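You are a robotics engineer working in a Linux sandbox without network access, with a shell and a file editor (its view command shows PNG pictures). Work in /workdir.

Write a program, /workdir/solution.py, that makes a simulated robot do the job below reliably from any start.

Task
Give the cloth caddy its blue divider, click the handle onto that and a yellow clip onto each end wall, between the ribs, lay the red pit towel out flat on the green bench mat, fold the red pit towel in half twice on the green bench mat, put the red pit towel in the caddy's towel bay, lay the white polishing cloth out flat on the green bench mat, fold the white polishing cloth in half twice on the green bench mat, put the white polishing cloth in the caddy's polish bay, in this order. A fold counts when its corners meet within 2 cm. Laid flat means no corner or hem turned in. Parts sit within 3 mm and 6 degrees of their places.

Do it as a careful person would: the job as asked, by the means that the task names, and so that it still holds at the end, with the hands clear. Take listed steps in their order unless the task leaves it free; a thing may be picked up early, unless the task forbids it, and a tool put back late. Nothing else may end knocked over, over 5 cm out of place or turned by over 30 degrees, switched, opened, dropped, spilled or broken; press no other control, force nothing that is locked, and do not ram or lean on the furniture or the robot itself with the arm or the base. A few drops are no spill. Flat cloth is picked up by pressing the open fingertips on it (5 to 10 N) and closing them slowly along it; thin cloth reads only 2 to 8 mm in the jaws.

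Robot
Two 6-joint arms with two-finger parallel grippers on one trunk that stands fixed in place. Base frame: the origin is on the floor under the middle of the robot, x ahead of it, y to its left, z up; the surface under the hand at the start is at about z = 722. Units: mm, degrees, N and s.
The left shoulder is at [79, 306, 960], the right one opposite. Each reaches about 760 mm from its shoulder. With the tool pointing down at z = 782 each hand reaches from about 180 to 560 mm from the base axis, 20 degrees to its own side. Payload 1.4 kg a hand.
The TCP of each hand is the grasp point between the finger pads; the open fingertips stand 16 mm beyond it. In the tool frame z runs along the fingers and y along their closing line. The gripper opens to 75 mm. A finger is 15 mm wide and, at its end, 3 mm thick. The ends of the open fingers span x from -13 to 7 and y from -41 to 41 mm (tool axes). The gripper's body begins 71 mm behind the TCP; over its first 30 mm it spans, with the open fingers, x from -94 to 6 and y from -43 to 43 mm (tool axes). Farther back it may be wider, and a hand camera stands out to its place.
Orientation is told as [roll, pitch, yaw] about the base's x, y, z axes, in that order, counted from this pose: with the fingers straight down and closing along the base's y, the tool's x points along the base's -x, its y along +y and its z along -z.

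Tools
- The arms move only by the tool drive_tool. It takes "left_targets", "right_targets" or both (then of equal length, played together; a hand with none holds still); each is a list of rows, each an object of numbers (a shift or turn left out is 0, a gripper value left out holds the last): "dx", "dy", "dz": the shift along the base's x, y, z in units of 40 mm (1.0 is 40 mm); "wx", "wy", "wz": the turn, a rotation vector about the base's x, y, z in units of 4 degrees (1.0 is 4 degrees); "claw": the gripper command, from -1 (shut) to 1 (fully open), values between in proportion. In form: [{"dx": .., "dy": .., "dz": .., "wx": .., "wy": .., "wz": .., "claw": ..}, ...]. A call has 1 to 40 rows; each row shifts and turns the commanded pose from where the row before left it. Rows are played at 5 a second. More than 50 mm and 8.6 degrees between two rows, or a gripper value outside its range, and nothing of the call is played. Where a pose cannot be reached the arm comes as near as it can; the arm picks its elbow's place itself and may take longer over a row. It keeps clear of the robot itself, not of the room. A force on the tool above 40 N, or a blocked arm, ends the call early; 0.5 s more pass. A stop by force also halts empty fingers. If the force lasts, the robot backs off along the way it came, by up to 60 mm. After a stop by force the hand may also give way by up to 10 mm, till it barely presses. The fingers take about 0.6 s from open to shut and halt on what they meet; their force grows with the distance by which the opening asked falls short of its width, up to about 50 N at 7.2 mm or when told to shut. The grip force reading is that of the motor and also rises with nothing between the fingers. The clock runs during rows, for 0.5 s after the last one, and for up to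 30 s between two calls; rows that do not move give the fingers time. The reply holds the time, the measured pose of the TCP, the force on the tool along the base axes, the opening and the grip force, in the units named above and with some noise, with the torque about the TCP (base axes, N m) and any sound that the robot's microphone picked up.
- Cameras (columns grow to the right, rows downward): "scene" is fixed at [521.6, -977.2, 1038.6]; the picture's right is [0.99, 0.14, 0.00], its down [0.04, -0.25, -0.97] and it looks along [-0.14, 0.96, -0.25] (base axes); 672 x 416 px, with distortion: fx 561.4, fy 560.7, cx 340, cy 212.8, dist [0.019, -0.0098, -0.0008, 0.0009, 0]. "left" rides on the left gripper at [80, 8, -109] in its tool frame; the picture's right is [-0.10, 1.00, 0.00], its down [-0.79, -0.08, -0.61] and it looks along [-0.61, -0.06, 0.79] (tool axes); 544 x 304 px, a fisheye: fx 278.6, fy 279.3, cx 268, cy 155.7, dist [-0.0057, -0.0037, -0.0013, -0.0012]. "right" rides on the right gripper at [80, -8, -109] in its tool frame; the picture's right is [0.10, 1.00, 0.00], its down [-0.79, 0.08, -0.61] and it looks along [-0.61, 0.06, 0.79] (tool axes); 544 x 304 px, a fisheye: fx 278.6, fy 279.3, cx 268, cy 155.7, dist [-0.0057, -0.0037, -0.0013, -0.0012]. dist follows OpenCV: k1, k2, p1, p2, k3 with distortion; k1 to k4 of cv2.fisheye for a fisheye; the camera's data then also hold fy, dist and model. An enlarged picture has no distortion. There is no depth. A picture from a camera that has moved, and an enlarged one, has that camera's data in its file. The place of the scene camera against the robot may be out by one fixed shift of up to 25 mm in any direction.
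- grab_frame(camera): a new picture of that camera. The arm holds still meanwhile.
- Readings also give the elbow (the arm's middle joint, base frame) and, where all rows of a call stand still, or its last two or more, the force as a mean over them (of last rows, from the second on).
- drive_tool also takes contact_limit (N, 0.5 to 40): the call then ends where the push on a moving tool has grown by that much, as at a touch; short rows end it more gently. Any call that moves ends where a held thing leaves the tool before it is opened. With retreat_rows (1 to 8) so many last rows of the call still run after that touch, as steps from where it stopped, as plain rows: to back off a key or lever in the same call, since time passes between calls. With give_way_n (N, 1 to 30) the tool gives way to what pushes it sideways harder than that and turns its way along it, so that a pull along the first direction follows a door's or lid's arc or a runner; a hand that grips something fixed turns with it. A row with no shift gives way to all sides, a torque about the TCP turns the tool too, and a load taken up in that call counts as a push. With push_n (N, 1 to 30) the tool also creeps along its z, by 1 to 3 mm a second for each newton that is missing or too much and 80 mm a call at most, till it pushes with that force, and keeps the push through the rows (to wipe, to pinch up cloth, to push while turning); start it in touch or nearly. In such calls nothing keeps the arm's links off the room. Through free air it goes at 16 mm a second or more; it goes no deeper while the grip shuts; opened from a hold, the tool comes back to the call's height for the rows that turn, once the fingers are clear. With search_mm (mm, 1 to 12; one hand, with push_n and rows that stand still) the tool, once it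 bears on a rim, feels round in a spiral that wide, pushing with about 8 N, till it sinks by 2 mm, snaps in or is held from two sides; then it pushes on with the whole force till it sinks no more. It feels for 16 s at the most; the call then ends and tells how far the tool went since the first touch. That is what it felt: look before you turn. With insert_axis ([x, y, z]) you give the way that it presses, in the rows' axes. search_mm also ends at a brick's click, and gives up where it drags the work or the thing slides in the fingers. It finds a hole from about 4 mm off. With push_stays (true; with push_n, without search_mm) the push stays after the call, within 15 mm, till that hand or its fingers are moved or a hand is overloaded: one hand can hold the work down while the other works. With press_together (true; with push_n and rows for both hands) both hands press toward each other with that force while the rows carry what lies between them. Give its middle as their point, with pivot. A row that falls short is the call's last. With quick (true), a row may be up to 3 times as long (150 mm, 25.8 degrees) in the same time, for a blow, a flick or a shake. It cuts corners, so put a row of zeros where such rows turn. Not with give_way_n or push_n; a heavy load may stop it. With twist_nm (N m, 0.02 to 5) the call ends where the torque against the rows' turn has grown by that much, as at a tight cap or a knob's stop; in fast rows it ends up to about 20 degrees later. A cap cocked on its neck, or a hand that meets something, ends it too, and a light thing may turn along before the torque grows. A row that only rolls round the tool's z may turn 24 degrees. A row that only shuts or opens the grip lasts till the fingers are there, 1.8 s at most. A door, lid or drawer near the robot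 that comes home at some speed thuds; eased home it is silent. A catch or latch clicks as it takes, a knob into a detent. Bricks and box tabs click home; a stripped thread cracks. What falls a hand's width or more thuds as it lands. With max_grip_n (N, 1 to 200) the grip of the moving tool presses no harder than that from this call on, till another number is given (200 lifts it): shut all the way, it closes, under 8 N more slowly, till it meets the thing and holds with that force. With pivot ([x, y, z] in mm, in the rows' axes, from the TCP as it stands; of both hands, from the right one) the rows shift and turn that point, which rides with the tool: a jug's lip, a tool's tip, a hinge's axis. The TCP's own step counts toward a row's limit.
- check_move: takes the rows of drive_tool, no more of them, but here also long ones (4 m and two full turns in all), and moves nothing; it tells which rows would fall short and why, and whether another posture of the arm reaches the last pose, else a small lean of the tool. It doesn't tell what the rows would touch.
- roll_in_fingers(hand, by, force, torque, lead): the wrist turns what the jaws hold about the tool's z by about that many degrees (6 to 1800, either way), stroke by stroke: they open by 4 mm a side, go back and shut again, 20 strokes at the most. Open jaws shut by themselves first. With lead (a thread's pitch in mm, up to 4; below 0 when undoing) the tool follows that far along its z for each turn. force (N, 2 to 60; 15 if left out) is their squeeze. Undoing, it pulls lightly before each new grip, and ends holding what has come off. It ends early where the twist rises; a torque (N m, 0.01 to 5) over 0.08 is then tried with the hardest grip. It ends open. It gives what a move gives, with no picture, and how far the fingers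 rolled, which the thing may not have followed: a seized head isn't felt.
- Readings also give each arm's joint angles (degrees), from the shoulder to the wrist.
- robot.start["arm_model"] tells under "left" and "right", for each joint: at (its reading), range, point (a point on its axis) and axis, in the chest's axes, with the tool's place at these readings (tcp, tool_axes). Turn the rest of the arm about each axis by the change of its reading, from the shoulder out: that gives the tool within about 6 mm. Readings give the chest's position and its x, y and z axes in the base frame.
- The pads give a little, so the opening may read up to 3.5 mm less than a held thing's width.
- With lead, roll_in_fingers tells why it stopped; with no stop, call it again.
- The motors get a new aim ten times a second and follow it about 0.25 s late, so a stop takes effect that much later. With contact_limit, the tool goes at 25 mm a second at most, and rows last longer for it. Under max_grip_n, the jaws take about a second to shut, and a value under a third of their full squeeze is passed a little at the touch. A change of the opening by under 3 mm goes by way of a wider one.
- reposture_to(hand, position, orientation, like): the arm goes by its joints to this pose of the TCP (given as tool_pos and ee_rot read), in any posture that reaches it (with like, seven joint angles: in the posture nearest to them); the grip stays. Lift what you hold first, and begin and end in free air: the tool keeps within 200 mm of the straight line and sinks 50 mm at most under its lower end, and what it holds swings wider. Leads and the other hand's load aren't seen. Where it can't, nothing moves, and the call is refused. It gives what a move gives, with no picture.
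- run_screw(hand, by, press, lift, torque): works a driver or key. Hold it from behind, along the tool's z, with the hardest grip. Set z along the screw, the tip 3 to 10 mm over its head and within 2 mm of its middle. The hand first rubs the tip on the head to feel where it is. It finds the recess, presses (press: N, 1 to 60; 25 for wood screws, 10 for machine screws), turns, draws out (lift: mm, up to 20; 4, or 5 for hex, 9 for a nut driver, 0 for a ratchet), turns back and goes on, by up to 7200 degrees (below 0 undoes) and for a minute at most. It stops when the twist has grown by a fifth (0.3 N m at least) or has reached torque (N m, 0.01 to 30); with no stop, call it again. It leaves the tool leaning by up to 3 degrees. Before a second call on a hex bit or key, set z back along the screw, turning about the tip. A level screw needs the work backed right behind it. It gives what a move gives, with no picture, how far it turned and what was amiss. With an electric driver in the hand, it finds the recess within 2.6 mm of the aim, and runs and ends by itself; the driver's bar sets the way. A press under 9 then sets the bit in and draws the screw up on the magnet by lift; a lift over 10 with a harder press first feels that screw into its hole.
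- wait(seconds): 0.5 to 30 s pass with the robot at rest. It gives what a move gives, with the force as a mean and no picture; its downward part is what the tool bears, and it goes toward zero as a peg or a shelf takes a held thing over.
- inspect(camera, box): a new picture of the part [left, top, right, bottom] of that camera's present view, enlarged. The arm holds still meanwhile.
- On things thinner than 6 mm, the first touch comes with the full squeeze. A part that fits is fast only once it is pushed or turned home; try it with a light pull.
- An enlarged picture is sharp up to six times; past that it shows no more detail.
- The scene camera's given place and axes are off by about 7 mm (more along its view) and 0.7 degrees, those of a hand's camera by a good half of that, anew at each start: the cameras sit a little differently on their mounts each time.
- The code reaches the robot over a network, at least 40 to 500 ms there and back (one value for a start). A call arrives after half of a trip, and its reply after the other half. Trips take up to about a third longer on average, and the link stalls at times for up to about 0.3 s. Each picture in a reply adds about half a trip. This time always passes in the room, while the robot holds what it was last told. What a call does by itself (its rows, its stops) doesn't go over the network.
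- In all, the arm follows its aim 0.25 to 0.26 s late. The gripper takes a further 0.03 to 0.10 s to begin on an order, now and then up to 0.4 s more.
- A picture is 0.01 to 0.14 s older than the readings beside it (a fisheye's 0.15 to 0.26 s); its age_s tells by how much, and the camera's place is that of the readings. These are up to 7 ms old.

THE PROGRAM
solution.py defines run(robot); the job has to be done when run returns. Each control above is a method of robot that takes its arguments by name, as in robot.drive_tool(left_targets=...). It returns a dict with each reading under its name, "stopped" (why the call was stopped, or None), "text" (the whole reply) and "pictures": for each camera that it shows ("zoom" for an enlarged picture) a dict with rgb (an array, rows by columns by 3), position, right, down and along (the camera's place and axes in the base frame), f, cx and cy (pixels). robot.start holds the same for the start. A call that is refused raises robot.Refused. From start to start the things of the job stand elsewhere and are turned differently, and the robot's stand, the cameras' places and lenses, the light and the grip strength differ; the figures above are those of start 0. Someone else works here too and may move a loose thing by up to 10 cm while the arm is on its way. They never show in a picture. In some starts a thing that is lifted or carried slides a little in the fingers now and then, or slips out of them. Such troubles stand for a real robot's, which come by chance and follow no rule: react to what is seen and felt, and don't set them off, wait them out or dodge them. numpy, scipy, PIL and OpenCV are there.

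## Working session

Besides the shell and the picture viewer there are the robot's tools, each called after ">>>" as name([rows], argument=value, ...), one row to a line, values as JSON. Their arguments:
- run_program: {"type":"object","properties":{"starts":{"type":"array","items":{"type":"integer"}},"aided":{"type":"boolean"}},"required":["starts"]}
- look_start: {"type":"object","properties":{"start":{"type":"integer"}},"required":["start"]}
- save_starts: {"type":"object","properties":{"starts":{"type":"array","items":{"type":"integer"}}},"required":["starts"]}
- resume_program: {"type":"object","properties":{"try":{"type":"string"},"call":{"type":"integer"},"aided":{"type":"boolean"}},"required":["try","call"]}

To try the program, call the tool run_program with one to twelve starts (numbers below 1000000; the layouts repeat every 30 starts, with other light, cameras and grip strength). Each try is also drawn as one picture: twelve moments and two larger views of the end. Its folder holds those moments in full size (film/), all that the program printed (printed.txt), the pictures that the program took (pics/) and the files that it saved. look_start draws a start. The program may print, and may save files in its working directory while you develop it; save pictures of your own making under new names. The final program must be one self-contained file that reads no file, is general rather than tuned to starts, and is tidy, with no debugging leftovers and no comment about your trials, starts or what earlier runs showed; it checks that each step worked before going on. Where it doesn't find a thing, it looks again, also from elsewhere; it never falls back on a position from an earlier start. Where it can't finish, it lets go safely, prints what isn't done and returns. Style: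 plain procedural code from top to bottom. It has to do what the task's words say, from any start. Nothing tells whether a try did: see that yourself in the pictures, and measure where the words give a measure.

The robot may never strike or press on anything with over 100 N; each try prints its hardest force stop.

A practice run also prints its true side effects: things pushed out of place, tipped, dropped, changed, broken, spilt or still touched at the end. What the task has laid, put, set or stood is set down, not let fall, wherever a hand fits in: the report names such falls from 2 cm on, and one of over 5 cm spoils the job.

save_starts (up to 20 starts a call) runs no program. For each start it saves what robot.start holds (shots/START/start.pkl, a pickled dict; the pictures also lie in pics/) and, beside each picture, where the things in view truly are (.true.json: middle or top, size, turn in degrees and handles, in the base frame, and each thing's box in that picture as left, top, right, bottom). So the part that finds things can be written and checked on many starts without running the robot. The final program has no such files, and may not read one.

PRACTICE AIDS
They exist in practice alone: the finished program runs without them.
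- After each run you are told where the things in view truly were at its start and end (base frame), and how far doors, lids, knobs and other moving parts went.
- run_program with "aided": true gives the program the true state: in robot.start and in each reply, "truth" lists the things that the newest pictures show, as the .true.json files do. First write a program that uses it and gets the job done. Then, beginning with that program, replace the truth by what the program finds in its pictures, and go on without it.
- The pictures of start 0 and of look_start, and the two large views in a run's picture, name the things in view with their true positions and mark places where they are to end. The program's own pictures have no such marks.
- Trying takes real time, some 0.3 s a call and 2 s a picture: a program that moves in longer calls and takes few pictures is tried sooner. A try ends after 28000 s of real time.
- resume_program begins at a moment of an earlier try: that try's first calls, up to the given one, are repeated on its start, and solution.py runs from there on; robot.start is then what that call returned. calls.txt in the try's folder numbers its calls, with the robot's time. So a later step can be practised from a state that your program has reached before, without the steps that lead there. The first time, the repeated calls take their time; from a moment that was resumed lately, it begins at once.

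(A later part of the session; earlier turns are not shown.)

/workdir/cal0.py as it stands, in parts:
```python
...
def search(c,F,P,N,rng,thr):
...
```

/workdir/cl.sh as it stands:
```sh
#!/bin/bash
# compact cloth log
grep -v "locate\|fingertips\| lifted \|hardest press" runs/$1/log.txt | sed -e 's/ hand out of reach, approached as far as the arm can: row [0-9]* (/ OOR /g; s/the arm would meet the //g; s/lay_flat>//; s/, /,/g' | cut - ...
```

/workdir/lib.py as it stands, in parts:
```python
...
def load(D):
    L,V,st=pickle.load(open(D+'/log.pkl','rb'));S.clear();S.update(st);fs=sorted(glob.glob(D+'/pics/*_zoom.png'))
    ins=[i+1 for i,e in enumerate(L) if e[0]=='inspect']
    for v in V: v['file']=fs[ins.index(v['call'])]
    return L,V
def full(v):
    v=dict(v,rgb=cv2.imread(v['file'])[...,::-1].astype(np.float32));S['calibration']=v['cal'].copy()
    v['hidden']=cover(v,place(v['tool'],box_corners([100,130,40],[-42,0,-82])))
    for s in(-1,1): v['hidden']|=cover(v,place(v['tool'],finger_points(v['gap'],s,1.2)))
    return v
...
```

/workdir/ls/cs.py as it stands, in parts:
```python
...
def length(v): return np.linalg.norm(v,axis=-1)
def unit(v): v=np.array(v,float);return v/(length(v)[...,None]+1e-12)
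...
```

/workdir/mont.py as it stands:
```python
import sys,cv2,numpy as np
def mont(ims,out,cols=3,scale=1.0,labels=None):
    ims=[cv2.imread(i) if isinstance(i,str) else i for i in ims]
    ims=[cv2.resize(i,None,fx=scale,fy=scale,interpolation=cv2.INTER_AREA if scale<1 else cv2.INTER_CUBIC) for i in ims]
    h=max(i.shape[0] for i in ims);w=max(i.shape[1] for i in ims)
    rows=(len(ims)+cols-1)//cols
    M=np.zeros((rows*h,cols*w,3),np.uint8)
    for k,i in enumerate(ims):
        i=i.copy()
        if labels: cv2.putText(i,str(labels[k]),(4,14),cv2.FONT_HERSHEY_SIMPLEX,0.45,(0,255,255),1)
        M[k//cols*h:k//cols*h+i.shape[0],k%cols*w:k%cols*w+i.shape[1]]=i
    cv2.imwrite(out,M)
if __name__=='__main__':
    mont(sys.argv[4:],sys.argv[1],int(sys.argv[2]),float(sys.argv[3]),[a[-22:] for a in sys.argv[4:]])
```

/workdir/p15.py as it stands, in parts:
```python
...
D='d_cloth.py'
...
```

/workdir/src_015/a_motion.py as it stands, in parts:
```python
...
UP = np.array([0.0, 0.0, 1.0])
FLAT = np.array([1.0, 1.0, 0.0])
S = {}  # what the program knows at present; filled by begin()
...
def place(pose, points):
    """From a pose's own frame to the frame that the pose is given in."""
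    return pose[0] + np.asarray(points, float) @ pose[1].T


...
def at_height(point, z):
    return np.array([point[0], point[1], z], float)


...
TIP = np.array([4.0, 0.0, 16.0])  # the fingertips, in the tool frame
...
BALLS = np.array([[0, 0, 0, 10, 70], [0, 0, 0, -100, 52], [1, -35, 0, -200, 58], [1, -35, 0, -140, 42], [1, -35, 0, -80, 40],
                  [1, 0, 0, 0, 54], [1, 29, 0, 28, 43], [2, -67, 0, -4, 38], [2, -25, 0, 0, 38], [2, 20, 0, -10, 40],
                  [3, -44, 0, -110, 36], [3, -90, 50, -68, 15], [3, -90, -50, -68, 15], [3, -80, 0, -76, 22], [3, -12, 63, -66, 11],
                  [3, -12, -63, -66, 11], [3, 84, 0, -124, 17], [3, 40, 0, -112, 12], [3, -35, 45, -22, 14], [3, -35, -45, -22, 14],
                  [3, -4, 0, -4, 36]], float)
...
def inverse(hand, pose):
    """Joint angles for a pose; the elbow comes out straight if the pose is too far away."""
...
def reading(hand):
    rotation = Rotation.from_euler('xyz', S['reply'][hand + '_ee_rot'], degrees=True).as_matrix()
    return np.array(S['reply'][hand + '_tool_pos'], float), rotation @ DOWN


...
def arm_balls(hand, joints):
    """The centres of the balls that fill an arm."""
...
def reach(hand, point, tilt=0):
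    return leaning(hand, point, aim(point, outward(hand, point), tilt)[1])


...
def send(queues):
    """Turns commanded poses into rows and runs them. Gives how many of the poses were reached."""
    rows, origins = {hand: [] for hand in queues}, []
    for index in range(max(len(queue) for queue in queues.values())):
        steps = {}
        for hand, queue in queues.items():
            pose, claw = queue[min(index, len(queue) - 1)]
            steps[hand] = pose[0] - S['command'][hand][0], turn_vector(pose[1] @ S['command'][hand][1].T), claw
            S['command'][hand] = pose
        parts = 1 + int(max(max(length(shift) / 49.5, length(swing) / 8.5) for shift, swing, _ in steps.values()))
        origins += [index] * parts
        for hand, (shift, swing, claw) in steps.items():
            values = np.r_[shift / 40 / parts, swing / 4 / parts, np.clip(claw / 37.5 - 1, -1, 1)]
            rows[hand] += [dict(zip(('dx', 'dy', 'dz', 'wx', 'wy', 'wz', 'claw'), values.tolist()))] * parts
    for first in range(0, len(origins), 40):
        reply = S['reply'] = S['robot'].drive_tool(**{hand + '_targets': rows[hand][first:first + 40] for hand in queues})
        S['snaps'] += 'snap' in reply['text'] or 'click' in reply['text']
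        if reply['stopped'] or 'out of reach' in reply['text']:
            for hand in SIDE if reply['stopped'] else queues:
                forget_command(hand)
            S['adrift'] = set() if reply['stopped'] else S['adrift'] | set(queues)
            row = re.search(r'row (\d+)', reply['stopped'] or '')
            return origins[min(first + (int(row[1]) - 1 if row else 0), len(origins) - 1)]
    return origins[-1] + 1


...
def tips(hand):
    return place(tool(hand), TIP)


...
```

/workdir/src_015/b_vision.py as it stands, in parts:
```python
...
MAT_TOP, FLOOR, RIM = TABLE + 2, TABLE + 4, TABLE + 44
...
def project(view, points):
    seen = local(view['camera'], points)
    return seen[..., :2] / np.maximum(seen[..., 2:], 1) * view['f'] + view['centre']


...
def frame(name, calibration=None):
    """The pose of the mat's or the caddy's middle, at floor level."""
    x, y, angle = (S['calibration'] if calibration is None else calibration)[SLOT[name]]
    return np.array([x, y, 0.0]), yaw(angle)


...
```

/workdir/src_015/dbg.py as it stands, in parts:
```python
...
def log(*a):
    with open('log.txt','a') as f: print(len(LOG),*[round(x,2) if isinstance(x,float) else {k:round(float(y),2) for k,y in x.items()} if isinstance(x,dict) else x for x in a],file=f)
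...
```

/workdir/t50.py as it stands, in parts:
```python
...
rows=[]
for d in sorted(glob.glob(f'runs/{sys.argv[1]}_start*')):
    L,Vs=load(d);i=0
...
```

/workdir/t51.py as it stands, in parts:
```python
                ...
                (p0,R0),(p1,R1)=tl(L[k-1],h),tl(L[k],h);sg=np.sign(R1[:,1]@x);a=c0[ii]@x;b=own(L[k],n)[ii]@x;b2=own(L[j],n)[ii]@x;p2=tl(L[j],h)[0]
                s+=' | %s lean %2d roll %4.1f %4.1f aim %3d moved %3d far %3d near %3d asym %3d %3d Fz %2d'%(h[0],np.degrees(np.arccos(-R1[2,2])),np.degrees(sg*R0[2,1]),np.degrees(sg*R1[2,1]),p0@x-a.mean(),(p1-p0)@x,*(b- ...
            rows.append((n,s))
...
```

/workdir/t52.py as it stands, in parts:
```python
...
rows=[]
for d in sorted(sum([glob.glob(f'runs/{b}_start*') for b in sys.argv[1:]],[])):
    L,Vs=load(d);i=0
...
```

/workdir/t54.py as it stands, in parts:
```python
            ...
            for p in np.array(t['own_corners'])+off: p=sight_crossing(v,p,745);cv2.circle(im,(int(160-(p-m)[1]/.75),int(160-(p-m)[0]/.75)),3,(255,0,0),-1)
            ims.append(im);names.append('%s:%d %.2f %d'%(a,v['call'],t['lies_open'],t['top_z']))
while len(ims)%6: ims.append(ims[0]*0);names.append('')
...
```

```bash
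cd /workdir && grep -h TEXT runs/015_start*/log.txt | sed -E 's/^[0-9]+ TEXT //; s/[0-9.-]+/N/g' | cut -c1-210 | sort | uniq -c | sort -rn | head -32; sed -n 1,62p src/b_vision.py | sed -n '1,16p;47,63p'; sed -n '81,98p;145,162p;339,363p' src/b_vision.py
```

```text
      7 do>fold>pinch_up>send ['stopped in row N (right hand): the held thing left the tool; the commanded pose is now the measured one']
      6 do>fold>pinch_up>send ['stopped in row N (left hand): the held thing left the tool; the commanded pose is now the measured one']
      5 do>lay_flat>spread>pinch_up>approach>send ["left hand out of reach, approached as far as the arm can: row N (row N: the arm would meet the robot's body; short by N mm and N degrees)"]
      4 do>lay_flat>see_cloth>send ["left hand out of reach, approached as far as the arm can: row N (row N: the arm would meet the robot's body; short by N mm and N degrees)"]
      3 do>lay_flat>spread>pinch_up>send ["left hand out of reach, approached as far as the arm can: row N (row N: the arm would meet the robot's body; short by N mm and N degrees)"]
      3 do>lay_flat>spread>lay>carried>put_back>send ["left hand out of reach, approached as far as the arm can: row N (row N: the arm would meet the robot's body; short by N mm and N degrees)"]
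      2 do>lay_flat>spread>stretch>send ["left hand out of reach, approached as far as the arm can: row N (row N: the arm would meet the robot's body; short by N mm and N degrees)"]
      2 do>lay_flat>spread>pinch_up>drop_cloth>send ["left hand out of reach, approached as far as the arm can: row N (row N: the arm would meet the robot's body; short by N mm and N degrees)"]
      2 do>lay_flat>spread>lay>carried>send ["left hand out of reach, approached as far as the arm can: row N (row N: the arm would meet the robot's body; short by N mm and N degrees)"]
      2 do>lay_flat>spread>lay>carried>put_back>drop_cloth>send ["left hand out of reach, approached as far as the arm can: row N (row N: the arm would meet the robot's body; short by N mm and N degrees)"]
      1 do>stow>pinch_up>send ['stopped in row N (left hand): the held thing left the tool; the commanded pose is now the measured one']
      1 do>lay_flat>tidy>see_cloth>send ['left hand out of reach, approached as far as the arm can: row N (row N: the arm would meet the other arm; short by N mm and N degrees)']
      1 do>lay_flat>tidy>pull_out>draw_along>send ["left hand out of reach, approached as far as the arm can: row N (row N: the arm would meet the robot's body; short by N mm and N degrees)", 'stopped in row N (left ha
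      1 do>lay_flat>spread>stretch>send ["right hand out of reach, approached as far as the arm can: row N (row N: the arm would meet the robot's body; short by N mm and N degrees)"]
      1 do>lay_flat>spread>smooth_out>drop_cloth>send ['stopped in row N (right hand): the force on the tool passed its limit at N N (the readings are from after the stop); the commanded pose is now the measured one']
      1 do>lay_flat>spread>smooth_out>drop_cloth>send ['stopped in row N (left hand): the force on the tool passed its limit at N N (the readings are from after the stop); the commanded pose is now the measured one']
      1 do>lay_flat>spread>pinch_up>send ['stopped in row N (right hand): the force on the tool passed its limit at N N (the readings are from after the stop); the commanded pose is now the measured one']
      1 do>lay_flat>spread>pinch_up>send ["right hand out of reach, approached as far as the arm can: row N (row N: the arm would meet the robot's body; short by N mm and N degrees)"]
      1 do>lay_flat>spread>pinch_up>approach>send ['stopped in row N (left hand): the force on the tool passed its limit at N N (the readings are from after the stop); the commanded pose is now the measured one']
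# ---------------------------------------------------------------- pictures

WIDE, AHEAD, BELOW, FINGERS = [60, 0, 484, 200], [90, 0, 454, 200], [90, 0, 454, 60], [170, 60, 370, 260]
MAT_TOP, FLOOR, RIM = TABLE + 2, TABLE + 4, TABLE + 44
MAT, CADDY, LABEL = np.array([320.0, 330.0, 2.0]), np.array([358.0, 178.0, 43.6]), np.array([42.0, 120.0, 0.0])


def finger_points(gap, side, margin=0.0):
    """Points on one finger, in the tool frame."""
    points = []
    for z in np.r_[16 + margin, 12:-36:-4, -45, -57, -66]:
        thickness = np.interp(-z, [-16, 13, 57], [3, 6, 24])
        for x in np.linspace(7 + margin, -6 - margin - (16 - z), 6):
            points += [[x, side * (gap / 2 + y), z] for y in (-margin, thickness / 2, thickness + margin)]
    return np.array(points)

def look(hand, box=AHEAD):
    """Takes an undistorted picture with a hand's camera."""
    if S['queue'][hand]:
        pause(hand, 1)
    play()
    renew_commands()
    picture = S['robot'].inspect(camera=hand, box=box)['pictures']['zoom']
    view = {'hand': hand, 'rgb': np.asarray(picture['rgb'], np.float32), 'f': picture['f'],
            'centre': np.array([picture['cx'], picture['cy']]) - 0.4,
            'read': compose(picture_pose(picture), invert(S['mount'][hand]))}
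    view['camera'] = camera_pose(view, errors_of(hand))
    view['tool'] = true_pose(hand, view['read'], errors_of(hand))
    view['hidden'] = cover(view, place(view['tool'], box_corners([100, 130, 40], [-42, 0, -82])))
    for side in (-1, 1):
        view['hidden'] |= cover(view, place(view['tool'], finger_points(opening(hand), side, 1.2)))
    return view
def tint(view, name):
    """A picture that is above zero on things of one colour, with NaN where the hand is in the way."""
    red, green, blue = view['rgb'].transpose(2, 0, 1)
    light = (red + green + blue) / 3 + 10
    around = cv2.blur(light, (61, 61))
    value = {'green': lambda: np.minimum(green - red - 0.15 * light, green - blue) / around,
             'not green': lambda: np.minimum(0.2 - (green - red) / light, 0.2),
             'grey': lambda: 1.5 * (0.12 * light - green + blue) / around,
             'dark': lambda: 0.6 - 0.8 * light / around,
             'black': lambda: np.log(60 / light),
             'wood': lambda: np.minimum(red - green, green - blue - 0.18 * light) / around,
             'yellow': lambda: np.minimum(np.minimum(green - 0.4 * red - 0.6 * blue - 0.27 * light, 2 * red - 1.7 * green) / light, 0.2),
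             'blue': lambda: np.minimum(np.minimum(green - red - 0.4 * light, 2 * blue - 1.9 * green) / light, 0.25),
             'red': lambda: (red - 1.5 * green + 0.5 * blue - 0.3 * light) / around,
             'white': lambda: np.min([paler((green - red) / light, green > blue), paler((red - blue) / light, green > 0.7 * red), light / 70 - 1], 0)}[name]()
    value[view['hidden']] = np.nan
    return value

def find_edges(view, image, edges, span, outermost=False):
    """Looks across each edge for the steepest outward fall of the image. Gives which were found, where, and the normals."""
    pixels = project(view, edges[:, 0])
    normals = unit(project(view, edges[:, 0] + np.cross(edges[:, 1], edges[:, 2])) - pixels)[:, ::-1] * [1, -1]
    normals *= np.sign(((project(view, edges[:, 0] + edges[:, 1]) - pixels) * normals).sum(1))[:, None]
    offsets = np.arange(-span - 2, span + 2.1, 0.5)
    profile = sample(image, pixels[:, None] + normals[:, None] * offsets[:, None])
    fall = np.nan_to_num(profile[:, :-4] - profile[:, 4:])
    border = np.nancumsum(np.clip(10 * profile, -0.5, 1), axis=1).argmax(1)
    if outermost:
        fall[np.abs(offsets[2:-2] - offsets[border, None]) > 4] = 0
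    peak, each = fall[:, 1:-1].argmax(1) + 1, np.arange(len(edges))
    before, top, after = fall[each, peak - 1], fall[each, peak], fall[each, peak + 1]
    offset = offsets[peak + 2] + 0.25 * (before - after) / np.minimum(before - 2 * top + after, -1e-9)
    found = (top > 0.17) & (before > 0) & (after > 0) & (top >= before) & (top >= after)
    return found, pixels + normals * offset[:, None], normals


def parking(hand):
    return reach(hand, np.array([270.0, 330.0, 930.0] if hand == 'left' else [245.0, -430.0, 950.0]))


def park(hand):
    travel(hand, parking(hand))


def change_to(hand):
    """Takes the other hand out of this one's way."""
    park('left' if hand == 'right' else 'right')
    play()


def sight_pose(hand, point, height, spin=0, least_tilt=0, slant=0.2):
    """A pose whose camera, at a height over a point, sees it at a slant to the fingers' direction (the tips are at 0.58)."""
    poses = []
    for tilt in range(least_tilt, 62, 2):
        rotation = yaw(outward(hand, point)) @ turn([0, -tilt, 0]) @ yaw(spin) @ DOWN
        sight = rotation @ [-slant, 0, 1]
        poses.append((point + sight * height / min(sight[2], -0.3) - rotation @ S['mount'][hand][0], rotation))
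        if reserve(hand, poses[-1]) > 4:
            return poses[-1]
    return max(poses, key=lambda pose: reserve(hand, pose))
```

```bash
cd /workdir && cat > t55.py <<'E'
from lib import *
import re
for d in sorted(glob.glob(f'runs/{sys.argv[1]}_start*')):
    L,Vs=load(d);last=-9
    for i,e in enumerate(L):
        t=e[2].get('text','')
        if 'out of reach' in t or 'passed its limit' in t or 'blocked' in t:
            if i-last>6:
                S.update(reply=e[2],command=e[3],calibration=e[7])
                m=re.search(r'(left|right) hand out of reach.*?\((row.*?)\)',t) or re.search(r'row \d+ \((left|right) hand\): (.{30})',t)
                h=m[1] if m else 'left';j=inverse(h,reading(h));b=arm_balls(h,j)
                r=(length(np.maximum(np.abs(b - [0, 0, 831.5]) - [162, 420, 29.5], 0)) - BALLS[:, 4])
                print(d[9:],i+1,e[4][-38:],h[0],(m[2] if m else t[:60]).replace('the arm would meet the ',''),'n',len(e[1].get(h+'_targets',[])),'tips',tips(h).round(),'goal',place(e[6][h],TIP).round(),'J',j.round(),'trunk',round(r[2:].min()),r[2:].argmin()+2,'F',e[2][h+'_wrist_force'],'mat',frame('mat')[0][:2].round())
            last=i
E
python3 t55.py 015 | sed 's/\.0 / /g; s/  */ /g' | cut -c1-300
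```

```text
start61 42 flat>spread>smooth_out>drop_cloth>send r the force on the tool passed i n 15 tips [ 285 -312 731.0] goal [ 305 -312 796.0] J [-24 26 143 14 79 69.0] trunk 44 15 F [0.5, -0.8, 2.7] mat [ 383 -223.0]
start62 181 flat>spread>smooth_out>drop_cloth>send l the force on the tool passed i n 22 tips [ 336 -138 748.0] goal [ 315 -145 800.0] J [-53 45 117 -31 122 88.0] trunk 54 12 F [-0.1, 2.7, 2.6] mat [ 432 -176.0]
start62 199 do>lay_flat>spread>pinch_up>send r the force on the tool passed i n 16 tips [ 318 -262 729.0] goal [ 312 -237 724.0] J [ 2 26 168 -54 76 -11.0] trunk 14 6 F [-0.9, -1.1, 2.2] mat [ 432 -176.0]
start63 145 do>lay_flat>spread>pinch_up>send l row 4: robot's body; short by 9 mm and 0 degrees n 4 tips [ 321 -119 734.0] goal [ 318 -121 747.0] J [-68 46 104 -8 60 -29.0] trunk 10 16 F [0.3, 0.3, -1.4] mat [ 385 -228.0]
start67 63 do>lay_flat>spread>pinch_up>send l row 3: robot's body; short by 5 mm and 0 degrees n 4 tips [ 301 -116 733.0] goal [ 300 -116 747.0] J [-68 45 108 -8 60 -32.0] trunk 12 16 F [0.6, -0.8, -1.5] mat [ 385 -176.0]
start67 76 lay_flat>spread>pinch_up>approach>send l row 17: robot's body; short by 4 mm and 1 degrees n 26 tips [ 317 -116 803.0] goal [ 304 -119 734.0] J [-64 38 97 16 66 -38.0] trunk 1 16 F [0.0, -0.7, 2.1] mat [ 384 -176.0]
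start67 84 do>lay_flat>spread>pinch_up>send l row 3: robot's body; short by 7 mm and 0 degrees n 4 tips [ 301 -136 733.0] goal [ 300 -136 748.0] J [-69 49 99 1 57 -43.0] trunk 11 16 F [0.5, -0.9, -0.3] mat [ 384 -176.0]
start85 184 lay_flat>tidy>pull_out>draw_along>send l row 19: robot's body; short by 9 mm and 2 degrees n 26 tips [ 319 -365 732.0] goal [ 288 -371 775.0] J [-72 90 24 11 83 15.0] trunk 33 5 F [1.0, -4.0, 0.0] mat [ 439 -276.0]
start89 125 lay_flat>spread>pinch_up>approach>send l the force on the tool passed i n 26 tips [ 445 -260 733.0] goal [ 452 -268 734.0] J [-56 77 46 6 91 -6.0] trunk 138 2 F [3.1, -4.4, -0.8] mat [ 484 -221.0]
```

```bash
cd /workdir && cat mont.py && cat > t56.py <<'E'
from lib import *
def cases(batches,lo=.4,hi=.62):
    for d in sorted(sum([glob.glob(f'runs/{b}_start*') for b in batches],[])):
        if not os.path.exists(d+'/log.pkl'): continue
        L,Vs=load(d)
        for v in Vs:
            if 'cloth' not in v or 'cal' not in v: continue
            c=v['cloth'];o=np.array(c['own']);D=length((o[:,None]-o)*FLAT)
            if not lo<c['truth']['lies_open']<hi: continue
            prs=[(0,1),(3,2)] if D[0,1]<D[1,2] else [(1,2),(0,3)]
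            if max(D[p] for p in prs)>55 or min(D[0,2],D[1,3])<215: continue
            yield d[5:8]+'_'+d[14:]+':%d'%v['call'],full(v),c,o,prs
if __name__=='__main__':
    ims=[]
    for name,v,c,o,prs in cases(['015']):
        mid=c['outline'].mean(0);ends=np.array([o[list(p)].mean(0) for p in prs]);u=unit((ends[1]-ends[0])*FLAT);n=np.cross(UP,u)
        if n@(mid-ends[0])<0: u,n=-u,-n
        org=at_height(ends.mean(0),MAT_TOP+1.5*c['layer'])
        g=org+np.arange(-150,150,.5)[None,:,None]*u+np.arange(-30,45,.5)[:,None,None]*n
        px=project(v,g).astype(np.float32);im=cv2.remap(v['rgb'],px[...,0],px[...,1],cv2.INTER_CUBIC)
        l=im[...,0];m=np.median(l[120:,100:500]);e=np.clip(128+(np.log(l.clip(1))-np.log(m))*(400 if c['colour']=='red' else 900),0,255).astype(np.uint8);e=cv2.cvtColor(e,8)
        for p in prs:
            for k in p:
                q=o[k]-org;top=o[k,2]>=o[list(p),2].max();cv2.circle(e,(int((q@u+150)*2),int((q@n+30)*2)),2,(0,0,255) if top else (0,255,0),-1)
        cv2.putText(e,'%s %s %d f%d'%(name,c['colour'],m,v['f']),(200,14),0,.45,(0,255,255));ims.append(e)
    print(len(ims),v['rgb'].shape);ims=ims[:21]
    while len(ims)%3: ims.append(ims[0]*0)
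    cv2.imwrite('v/a.png',np.vstack([np.hstack(ims[i:i+3]) for i in range(0,len(ims),3)]))
E
python3 t56.py
```

```text
import sys,cv2,numpy as np
def mont(ims,out,cols=3,scale=1.0,labels=None):
    ims=[cv2.imread(i) if isinstance(i,str) else i for i in ims]
    ims=[cv2.resize(i,None,fx=scale,fy=scale,interpolation=cv2.INTER_AREA if scale<1 else cv2.INTER_CUBIC) for i in ims]
    h=max(i.shape[0] for i in ims);w=max(i.shape[1] for i in ims)
    rows=(len(ims)+cols-1)//cols
    M=np.zeros((rows*h,cols*w,3),np.uint8)
    for k,i in enumerate(ims):
        i=i.copy()
        if labels: cv2.putText(i,str(labels[k]),(4,14),cv2.FONT_HERSHEY_SIMPLEX,0.45,(0,255,255),1)
        M[k//cols*h:k//cols*h+i.shape[0],k%cols*w:k%cols*w+i.shape[1]]=i
    cv2.imwrite(out,M)
if __name__=='__main__':
    mont(sys.argv[4:],sys.argv[1],int(sys.argv[2]),float(sys.argv[3]),[a[-22:] for a in sys.argv[4:]])
20 (544, 544, 3)
```

View /workdir/v/a.png

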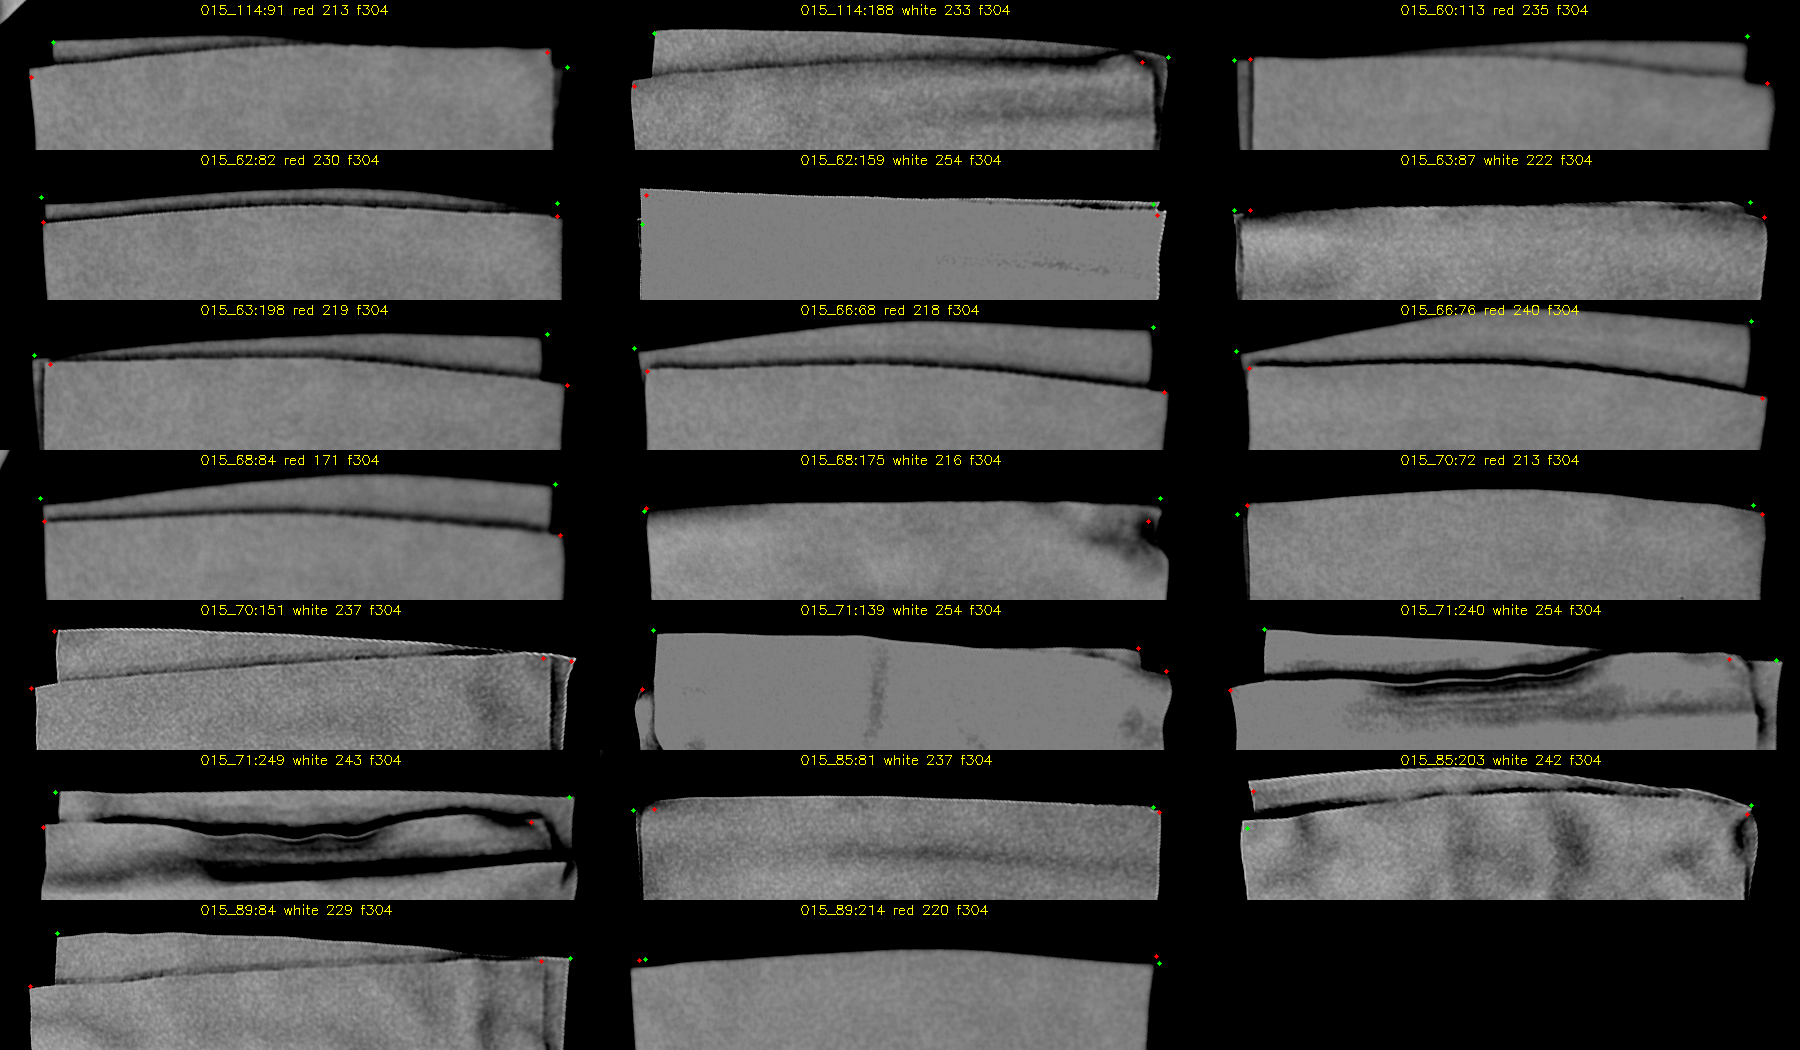

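```bash
cd /workdir && cat > t57.py <<'E'
import glob,re,sys,ast,numpy as np
for f in sorted(glob.glob(f'runs/{sys.argv[1]}_start*/log.txt')):
    ls=open(f).read().split('\n');last=None;pend=None
    for l in ls:
        m=re.search(r'(true|stowed) open ([\d.]+) top ([\d.]+) own (\[\[.*\]\]) d (\[.*\])',l)
        if m:
            cur=(m[2],m[3][:3],max(ast.literal_eval(m[5])),[p[2] for p in ast.literal_eval(m[4])])
            if pend: print(f[14:-8],pend,last,'->',cur);pend=None
            last=cur
        if '===== stow' in l and 'mid' in l: pend=' '.join(l.split()[4:])
E
python3 t57.py 015; sed -n '209,213p;234,277p' src/c_parts.py; sed -n '291,322p' src/b_vision.py; grep -n "fold\|draw_along\|w\[" mock.py | cut -c1-220
```

```text
114 trial mid 25 16 76 1 -1 ('0.28', '757', 30, [15, 3, 3, 19]) -> ('0.24', '772', 35, [3, 8, 3, 42])
63 trial mid 25 -6 56 0 0.5 ('0.27', '746', 24, [22, 22, 2, 1]) -> ('0.22', '762', 22, [23, 21, 1, 1])
63 real mid 25 -6 56 0 0.5 ('0.24', '754', 13, [29, 10, 2, 2]) -> ('0.18', '769', 23, [17, 9, 3, 9])
63 real mid 25 -6 56 1 -1 ('0.28', '766', 36, [20, 11, 3, 3]) -> ('0.25', '764', 23, [33, 19, 5, 8])
68 trial mid 50 16 76 0 0.5 ('0.28', '755', 30, [10, 3, 3, 20]) -> ('0.25', '772', 74, [3, 3, 3, 3])
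68 trial mid 25 16 76 1 -1 ('0.26', '768', 30, [16, 30, 1, 14]) -> ('0.24', '757', 23, [2, 33, 1, 7])
70 real mid 25 -6 56 1 -1 ('0.28', '754', 37, [8, 3, 4, 16]) -> ('0.29', '759', 81, [5, 5, 7, 7])
70 real mid 25 16 76 0 0.5 ('0.28', '751', 39, [6, 16, 24, 6]) -> ('0.26', '778', 142, [22, 20, 28, 5])
85 trial mid 50 16 76 0 0.5 ('0.27', '755', 34, [11, 1, 27, 25]) -> ('0.25', '753', 34, [12, 1, 22, 13])
85 real mid 50 16 76 1 -1 ('0.25', '753', 31, [9, 1, 21, 22]) -> ('0.27', '781', 145, [16, 17, 21, 3])
89 real mid 50 -6 56 0 0.5 ('0.24', '754', 35, [2, 2, 1, 4]) -> ('0.19', '779', 34, [22, 25, 8, 55])
def as_felt(view, pose):
    """Corrects a pose found in a view by what the arm's model is off by there."""
    return compose(true_pose(view['hand'], view['read'], errors_of(view['hand'])), compose(invert(view['tool']), pose))


def pick(carry):
    """Grips a part and lifts it. Tells whether the hand has it."""
    hand, name = carry['hand'], carry['name']
    depth = SIZE[name][2] / 2 - place(carry['grip'], [7, 0, TIP[2]])[2]
    change_to(hand)
    travel(hand, raised(compose(carry['source'], carry['grip']), depth + 26), carry['gap'])
    for glance in range(4):
        view = look(hand)
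        locate(view)
        source, share = fit_part([blanked(view, fitted_parts())], name, carry['source'], np.array([1.5, 1.5, 0.3, 0.1, 0.1, 3]), 12)
        if share < (0.25 if name == 'handle' else 0.4):
            if not glance:
                return False
            break
        pose = as_felt(view, compose(source, carry['grip']))
        if not glance:
            hover(hand, raised(pose, depth), 9)
        if line_up(hand, raised(pose, depth), tolerance=1.0 if name == 'divider' else 1.7) and glance:
            break
    note_truth('before grip', name, compose(invert(frame('caddy')), source), tips(hand) - place(pose, TIP))
    dip(hand, max(2, tips(hand)[2] - place(pose, TIP)[2] - depth + 2), 2)
    plan(hand, pose, step=5)
    for _ in range(2):
        if not play() or tool(hand)[0][2] - pose[0][2] < 2.2:
            break
        dip(hand, min(7, tool(hand)[0][2] - pose[0][2]), 2)
    arrived = play() and tool(hand)[0][2] - pose[0][2] < min(4.5, depth - 2)
    note('at grip', tips(hand) - place(pose, TIP), S['reply'][hand + '_wrist_force'])
    if arrived:
        plan(hand, claw=carry['width'] - 3, rows=4)
        plan(hand, claw=0, rows=1)
        pause(hand, 1)
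        play()
    note('closed', opening(hand))
    if not arrived or not holds(carry):
        let_go(hand, carry['gap'])
        return False
    S['held'][hand] = carry
    carry['grip'] = carry['picked'] = place(carry['grip'], local(pose, tool(hand)[0]) * [1, 0, 1]), carry['grip'][1]
    plan(hand, raised(pose, 20), step=6)
    plan(hand, raised(pose, 90 if name == 'divider' else 55), step=20)
    play()
    return still_holds(carry)

def fingertip_pixel(view, near):
    """The topmost point of the dark finger that reaches up to about a pixel, or None."""
    left, top = np.maximum(near.astype(int) - 70, 0)
    window = cv2.GaussianBlur(view['rgb'], (0, 0), 0.8)[top:top + 170, left:left + 140]
    vividness = window.max(2) - window.min(2) + 0.2 * window[..., 1]
    _, labels, stats, _ = cv2.connectedComponentsWithStats(np.uint8(vividness < np.percentile(vividness, [2, 65]).mean()))
    if len(stats) < 2:
        return None
    rows, columns = np.nonzero(labels == 1 + stats[1:, cv2.CC_STAT_AREA].argmax())
    return np.array([left + columns[rows < rows.min() + 4].mean(), top + rows.min() - 0.5]) if rows.min() > 1 else None


def measure_fingertips(hand):
    """Fixes the camera's place on the hand from where the open fingertips show against the mat."""
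    for x, y, height in ((-40, 50, 230), (-70, 90, 200), (0, 60, 200)):
        travel(hand, sight_pose(hand, place(frame('mat'), [x, y, MAT_TOP]), height, slant=0.58), 75)
        view, slot = look(hand, FINGERS), SLOT[hand]
        ends = [[6.6, side * (opening(hand) / 2 + 0.8), 15.7] for side in (-1, 1)]
        shown = np.array([project(dict(view, camera=camera_mount(hand, errors_of(hand) + step)), ends) for step in np.eye(22, 21, -1) * 0.01])
        seen = [fingertip_pixel(view, pixel) for pixel in shown[0]]
        if any(pixel is None for pixel in seen):
            continue
        surprise, jacobian = (seen - shown[0]).ravel(), np.zeros((4, len(S['calibration'])))
        jacobian[:, slot] = (shown[1:] - shown[0]).reshape(21, 4).T / 0.01
        weight = np.linalg.inv(jacobian @ S['covariance'] @ jacobian.T + np.eye(4) * 0.5)
        note('fingertips', surprise, surprise @ weight @ surprise)
        if surprise @ weight @ surprise < 40:
            gain = S['covariance'] @ jacobian.T @ weight
            S['calibration'], S['covariance'] = S['calibration'] + gain @ surprise, S['covariance'] - gain @ jacobian @ S['covariance']
            return
    raise RuntimeError(f'the {hand} fingertips do not show against the mat')

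38:        if 'fold' in who: R=yaw(bearing(l-r)-90);b=a if length(l-r)>150 else a/2-2;p=((l+r)/2+np.array([[-30,b,0],[96,b,0],[96,-b,0],[-30,-b,0]])@R.T)[:,:2]
39:        elif 'fold_over' in who: p=sq/2+r[:2]+[12,-19]
89:        if w[-5]=='draw_along': s.relay(min(s.cloth,key=lambda k:length((s.cloth[k].mean(0)-s.mat)*FLAT)))
```

```bash
cd /workdir && ./cl.sh 015_start66 150 | awk '$1>=84 && $1<=104' | grep -v "tips\|pair" | head -30; ls runs/015_start66 runs/015_start66/film; cat sc2.py | head -30; sed -n 25,50p mock.py; sed -n 80,100p mock.py
```

```text
84 placed [([92,117,21],7.5),([97,-108,14],4.3)] own [[103,120,3],[-63,-4,2],[100,-122,8],[98,124,20]]
95 the red pit towel was not found
runs/015_start66:
calls.txt
film
film.png
log.pkl
log.txt
pics
printed.txt
solution.py

runs/015_start66/film:
00_0s.png
01_16s.png
02_27s.png
03_44s.png
04_65s.png
05_83s.png
06_107s.png
07_122s.png
08_148s.png
09_185s.png
10_210s.png
11_248s.png
# python3 sc2.py cols batch start:from-to ...
import sys;A=sys.argv[1:];sys.argv=sys.argv[:1]
from sc import *
cols=int(A[0]);ims=[];names=[]
for a in A[2:]:
    s,r=a.split(':');i,j=map(int,r.split('-'));L,Vs=load(f'runs/{A[1]}_start{s}')
    for v in Vs:
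        if 'cloth' in v and i<=v['call']<=j: ims.append(topview(v,370*cols/1960));names.append('%s:%d %.2f'%(s,v['call'],v['cloth']['truth']['lies_open']))
while len(ims)%cols: ims.append(ims[0]*0);names.append('')
mont(ims,'/workdir/v/a.png',cols,1,names)
        if len(s.hold)==2:
            d=length(place(s.true('left'),TIP)-place(s.true('right'),TIP));s.d0=getattr(s,'d0',None) or d;r=min(r,s.d0+4-d+(99 if getattr(s,'long',0) and s.row<s.rows-5 else 0))
        else: s.d0=None
        return r
    def upd(s):
        for P,t in zip(s.parts,[t for t in s.st['truth'] if t['name'] in('blue divider','carrying handle','yellow label clip')]): t['centre']=P['pose'][0].tolist();t['yaw']=bearing(P['pose'][1][:,0])
    def reply(s): s.upd();s.n+=1;assert s.n<3000;return dict(copy.deepcopy(s.st),pictures={})
    def wait(s,seconds): s.st['time_s']+=seconds;return s.reply()
    def reposture_to(s,hand,position,orientation,like=None):
        s.cmd[hand]=(np.array(position),Rot.from_euler('xyz',orientation,degrees=True).as_matrix()@DOWN);return s.drive_tool(**{hand+'_targets':[{}]})
    def relay(s,k):
        s.done[k]+=1;a=129;who=[x.name for x in traceback.extract_stack()];m=s.mat[:2]+[np.clip(418-s.mat[0],-24,24),8];o=.5
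        l,r=(place(s.true(h),TIP) for h in SIDE);sq=np.array([[-a,a],[a,a],[a,-a],[-a,-a]])
        if 'fold' in who: R=yaw(bearing(l-r)-90);b=a if length(l-r)>150 else a/2-2;p=((l+r)/2+np.array([[-30,b,0],[96,b,0],[96,-b,0],[-30,-b,0]])@R.T)[:,:2]
        elif 'fold_over' in who: p=sq/2+r[:2]+[12,-19]
        elif 'stow' in who:
            t=min(l,r,key=lambda t:t[2]);p=sq/2.05+(s.mat[:2]+[-20,20] if t[1]<s.mat[1]+165 else s.cad[:2]+[89 if k[0]=='r' else -89,0])
        elif 'pull_in' in who or 'drag_out' in who: p=np.array([[-130,60],[-70,60],[-50,130],[110,-60],[60,-110]])+m
        elif 'spread' in who: p=(sq+np.roll([[22,0],[0,0],[0,0],[12,0]],0,0))@yaw(90*s.rng.integers(4)+5)[:2,:2]+m+[s.rng.choice([-20,20]),0];s.w=0
        else: s.w=getattr(s,'w',0)+1;p=sq+m if s.w>1 else s.cloth[k][:,:2]
        s.cloth[k]=np.c_[p,[727]*len(p)];s.T[k]['own_corners']=s.cloth[k][:4].tolist();s.T[k]['lies_open']=o
    def drive_tool(s,**k):
        ns={len(k[h+'_targets']) for h in SIDE if h+'_targets' in k};assert len(ns)==1 and 1<=min(ns)<=40,ns
        s.st['text']='';s.long=min(ns)>8;s.d0=getattr(s,'d0',None);json.dumps(k,allow_nan=False);q=3 if k.get('quick') else 1
        for i in range(min(ns)):
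          s.row,s.rows=i,min(ns)
                        n_=s.hold.pop(h)
                        if not s.hold: s.relay(n_)
                    else: g=3
                s.st[h+'_opening']=g;s.st[h+'_grasp_force']=20.*(h in s.hold)
          B={h:arm_balls(h,inverse(h,s.cmd[h])) for h in SIDE};who='>'.join([x.name for x in traceback.extract_stack()][3:-4])
          for nm,val,lim in(('arms',arms_apart(B['left'],B['right']).min(),14),('beam',min(map(trunk_room,B.values())),5)):
            if val<s.near.get((nm,who),(lim,))[0]: s.near[nm,who]=(round(val),s.n+1,i)
        s.st['time_s']+=.2*min(ns)+.8
        w=[x.name for x in traceback.extract_stack()]
        if w[-5]=='draw_along': s.relay(min(s.cloth,key=lambda k:length((s.cloth[k].mean(0)-s.mat)*FLAT)))
        if 'search_mm' in k: s.cmd={h:forward(h,s.q[h]) if h+'_targets' in k else s.cmd[h] for h in SIDE}
        return s.reply()
    def grab_frame(s,camera): s.n+=1;return dict(stopped=None,text='',truth=s.st['truth'],pictures={camera:s.start['pictures'][camera]})
    def inspect(s,camera,box):
        h=camera;s.n+=1;s.st['time_s']+=.4
        if h=='scene': return dict(stopped=None,text='',truth=s.st['truth'],pictures={'zoom':s.start['pictures'][h]})
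        a=(np.array([[x,y] for x in np.linspace(box[0],box[2],3) for y in np.linspace(box[1],box[3],3)])-[268,155.7])/278.6;r=length(a)[:,None]+1e-9;a=a/r*np.tan(r)
        f=544/np.ptp(a,axis=0).max();c=272-f*(a.max(0)+a.min(0))/2;e=s.err[h];t=s.true(h)
        v=dict(camera=compose(t,(s.mount[h][0]+e[6:9],turn(e[9:12])@s.mount[h][1])),f=f*3,centre=(c-.4)*3+1);im=np.full((1632,1632,3),190,np.uint8)
        def draw(P,col,hull=True):
            P=np.array(P,float)
```

```bash
cd /workdir && python3 mont.py v/a.png 2 0.8 runs/015_start66/film/10_210s.png runs/015_start66/film/11_248s.png; sed -n 100,118p mock.py | cut -c1-200; sed -n 66,80p mock.py | cut -c1-220
```

```text
            P=np.array(P,float)
            if hull: P=(P[:,None,None]+(P[None,:,None]-P[:,None,None])*np.linspace(0,1,30)[:,None]).reshape(-1,3);P=P[local(v['camera'],P)[:,2]>15]
            if len(P)>2: u=project(v,P).round().astype(np.int32);cv2.fillPoly(im,[cv2.convexHull(u) if hull else u],col)
        draw(box_corners([700,1800,0],s.mat+[155,200,722]),(205,170,115));draw(box_corners([320,330,0],s.mat+724*UP),(85,145,112))
        draw(box_corners(CADDY,s.cad+743.8*UP),(165,168,172))
        for x in(-69,109): draw(box_corners(LABEL,s.cad+[x,0,726.6]),(70,70,72))
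        draw(box_corners([40,130,4],s.cad+[165,-193,724]),(130,130,132))
        for n_,C in s.cloth.items(): draw(C,(205,75,68) if n_[0]=='r' else (215,215,210),False)
        for P in sorted(s.parts,key=lambda P:-length(P['pose'][0]-v['camera'][0])):
            if P['name'][0]=='b': [draw(place(P['pose'],b),(30,165,210)) for b in(box_corners([171,4,40],[0,0,-11]),box_corners([70,4,22],[0,0,20]))]
            else: draw(place(P['pose'],box_corners(P['size']-.6)),(45,44,43) if P['name'][0]=='c' else (235,205,45))
        for sd in(-1,1): draw(place(t,finger_points(s.st[h+'_opening'],sd)[::1][[0,2,15,17,-1,-3,-16,-18]]*[1,1,1]-np.array([[0,0,0],[0,sd*1.4,0]]+[[0,0,0]]*2+[[0,sd*12,0],[0,0,0],[0,sd*12,0],[0,0,0]]
        im=cv2.GaussianBlur(cv2.resize(im,(544,544),interpolation=cv2.INTER_AREA),(0,0),.7);cv2.imwrite('pics/%03d_zoom.png'%s.n,im[...,::-1])
        p,R=compose(forward(h,s.q[h]),s.mount[h])
        return dict(stopped=None,text='',truth=s.st['truth'],pictures={'zoom':dict(rgb=im,position=p,right=R[:,0],down=R[:,1],along=R[:,2],f=f,cx=c[0],cy=c[1])})
for n in map(int,sys.argv[1:]):
    d=f'/tmp/mock_start{n}';os.system(f'rm -rf {d}; mkdir -p {d}/pics');os.chdir(d);G={'__name__':'solution'};t=time.time()
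    exec(compile(open('/workdir/solution.py').read(),'/workdir/solution.py','exec'),G);r=Robot(n)
    try: G['run'](r)
            s.st[h+'_tool_pos']=list(p.round(1));s.st[h+'_ee_rot']=list(Rot.from_matrix(R@DOWN).as_euler('xyz',degrees=True).round(1))
            if 'claw' in r:
                g=37.5*(r['claw']+1)
                for P in s.parts:
                    wd=abs(t[1][:,1]@P['pose'][1]).round()@np.minimum(P['size'],70)
                    if P['held'] and P['held'][0]==h:
                        if g>wd: P['held']=None
                        else: g=wd-1;P['pose']=compose(t,P['held'][1])
                    elif g<wd<=s.st[h+'_opening'] and (abs(local(P['pose'],tip))<P['size']/2+6).all(): P['held']=(h,compose(invert(t),P['pose']));g=wd-1
                if g<3 and h not in s.hold and s.st[h+'_opening']>=3 and tip[2]<740:
                    for n_,C in s.cloth.items():
                        if cv2.pointPolygonTest(np.float32(C[:,:2]),tuple(map(float,tip[:2])),True)>-25: s.hold[h]=n_
                if h in s.hold:
                    if g>8:
                        n_=s.hold.pop(h)
```

View /workdir/v/a.png

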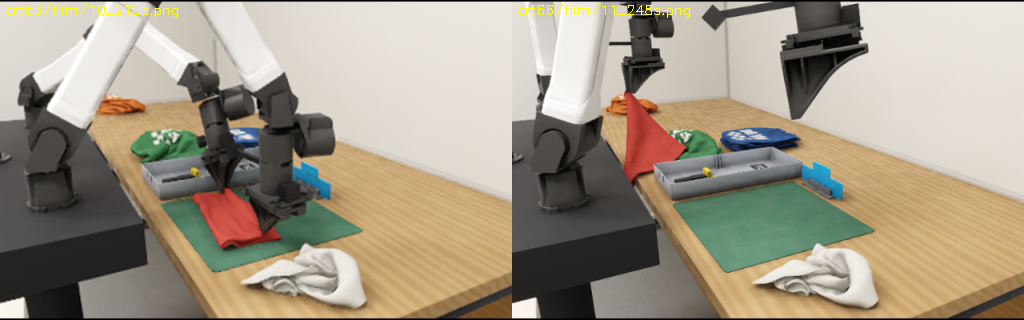

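```bash
cd /workdir && python3 - <<'E'
from lib import *
L,Vs=load('runs/015_start66')
for i in range(78,90):
    e=L[i]
    if 'left_opening' in e[2]:
        S.update(reply=e[2],command=e[3],calibration=e[7]);print(i+1,e[4][-30:],e[2]['left_opening'],e[2]['left_grasp_force'],tips('left').round(),e[2]['left_wrist_force'],[round(r['claw'],1) for r in e[1].get('left_targets',[])][::4])
E
grep "op" runs/015_start66/log.txt | tail -3 | cut -c1-200
```

```text
79 >lay_flat>spread>pinch_up>send 0.0 44.9 [405.0 -96.0 746.0] [3.7, -3.2, -1.6] [-1.0]
80 >lay_flat>spread>pinch_up>send 50.9 0.0 [ 420.0 -101.0  749.0] [-6.9, 6.6, 1.6] [-0.3]
81 >lay_flat>spread>pinch_up>send 8.1 42.2 [ 414.0 -102.0  734.0] [5.3, -3.3, 11.5] [0.4, 0.2, -0.6, -1.0]
82 >lay_flat>spread>pinch_up>send 7.9 40.2 [ 413.0 -101.0  741.0] [-0.3, -0.3, -2.3] [-1.0]
83 o>lay_flat>spread>stretch>send 7.6 39.4 [386.0 -99.0 995.0] [5.1, -6.7, 2.7] [-1.0, -1.0, -1.0]
84 y_flat>spread>lay>carried>send 7.5 39.2 [ 526.0 -108.0  745.0] [-7.5, 5.3, 2.2] [-1.0, -1.0, -1.0, -1.0, -1.0, -1.0, -1.0]
85 ead>smooth_out>drop_cloth>send 36.3 0.0 [ 520.0 -106.0  790.0] [7.6, -6.1, -0.5] [-1.0, -0.3, -0.0, -0.0]
86 do>lay_flat>see_cloth>send 36.3 0.0 [271.0 335.0 928.0] [3.0, -0.5, -0.8] [-0.0, -0.0, -0.0, -0.0, -0.0]
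88 do>lay_flat>see_cloth>send 36.3 0.1 [270.0 336.0 928.0] [2.4, 0.0, -0.5] [-0.0, -0.0]
90 do>lay_flat>see_cloth>send 36.3 0.1 [270.0 336.0 928.0] [2.1, 0.6, -0.6] [-0.0, -0.0]
78 shut left open 3.6 tilt 22 dir 2 off [3.4 3.2 9.0] Fz 9.3 6.7
78 shut right open 4.5 tilt 0 dir 4 off [19.9  2.7  9.0] Fz 9.7 14.7
81 shut left open 8.1 tilt 22 dir 2 off [10.6 -4.5  9.7] Fz 11.5 42.2
```

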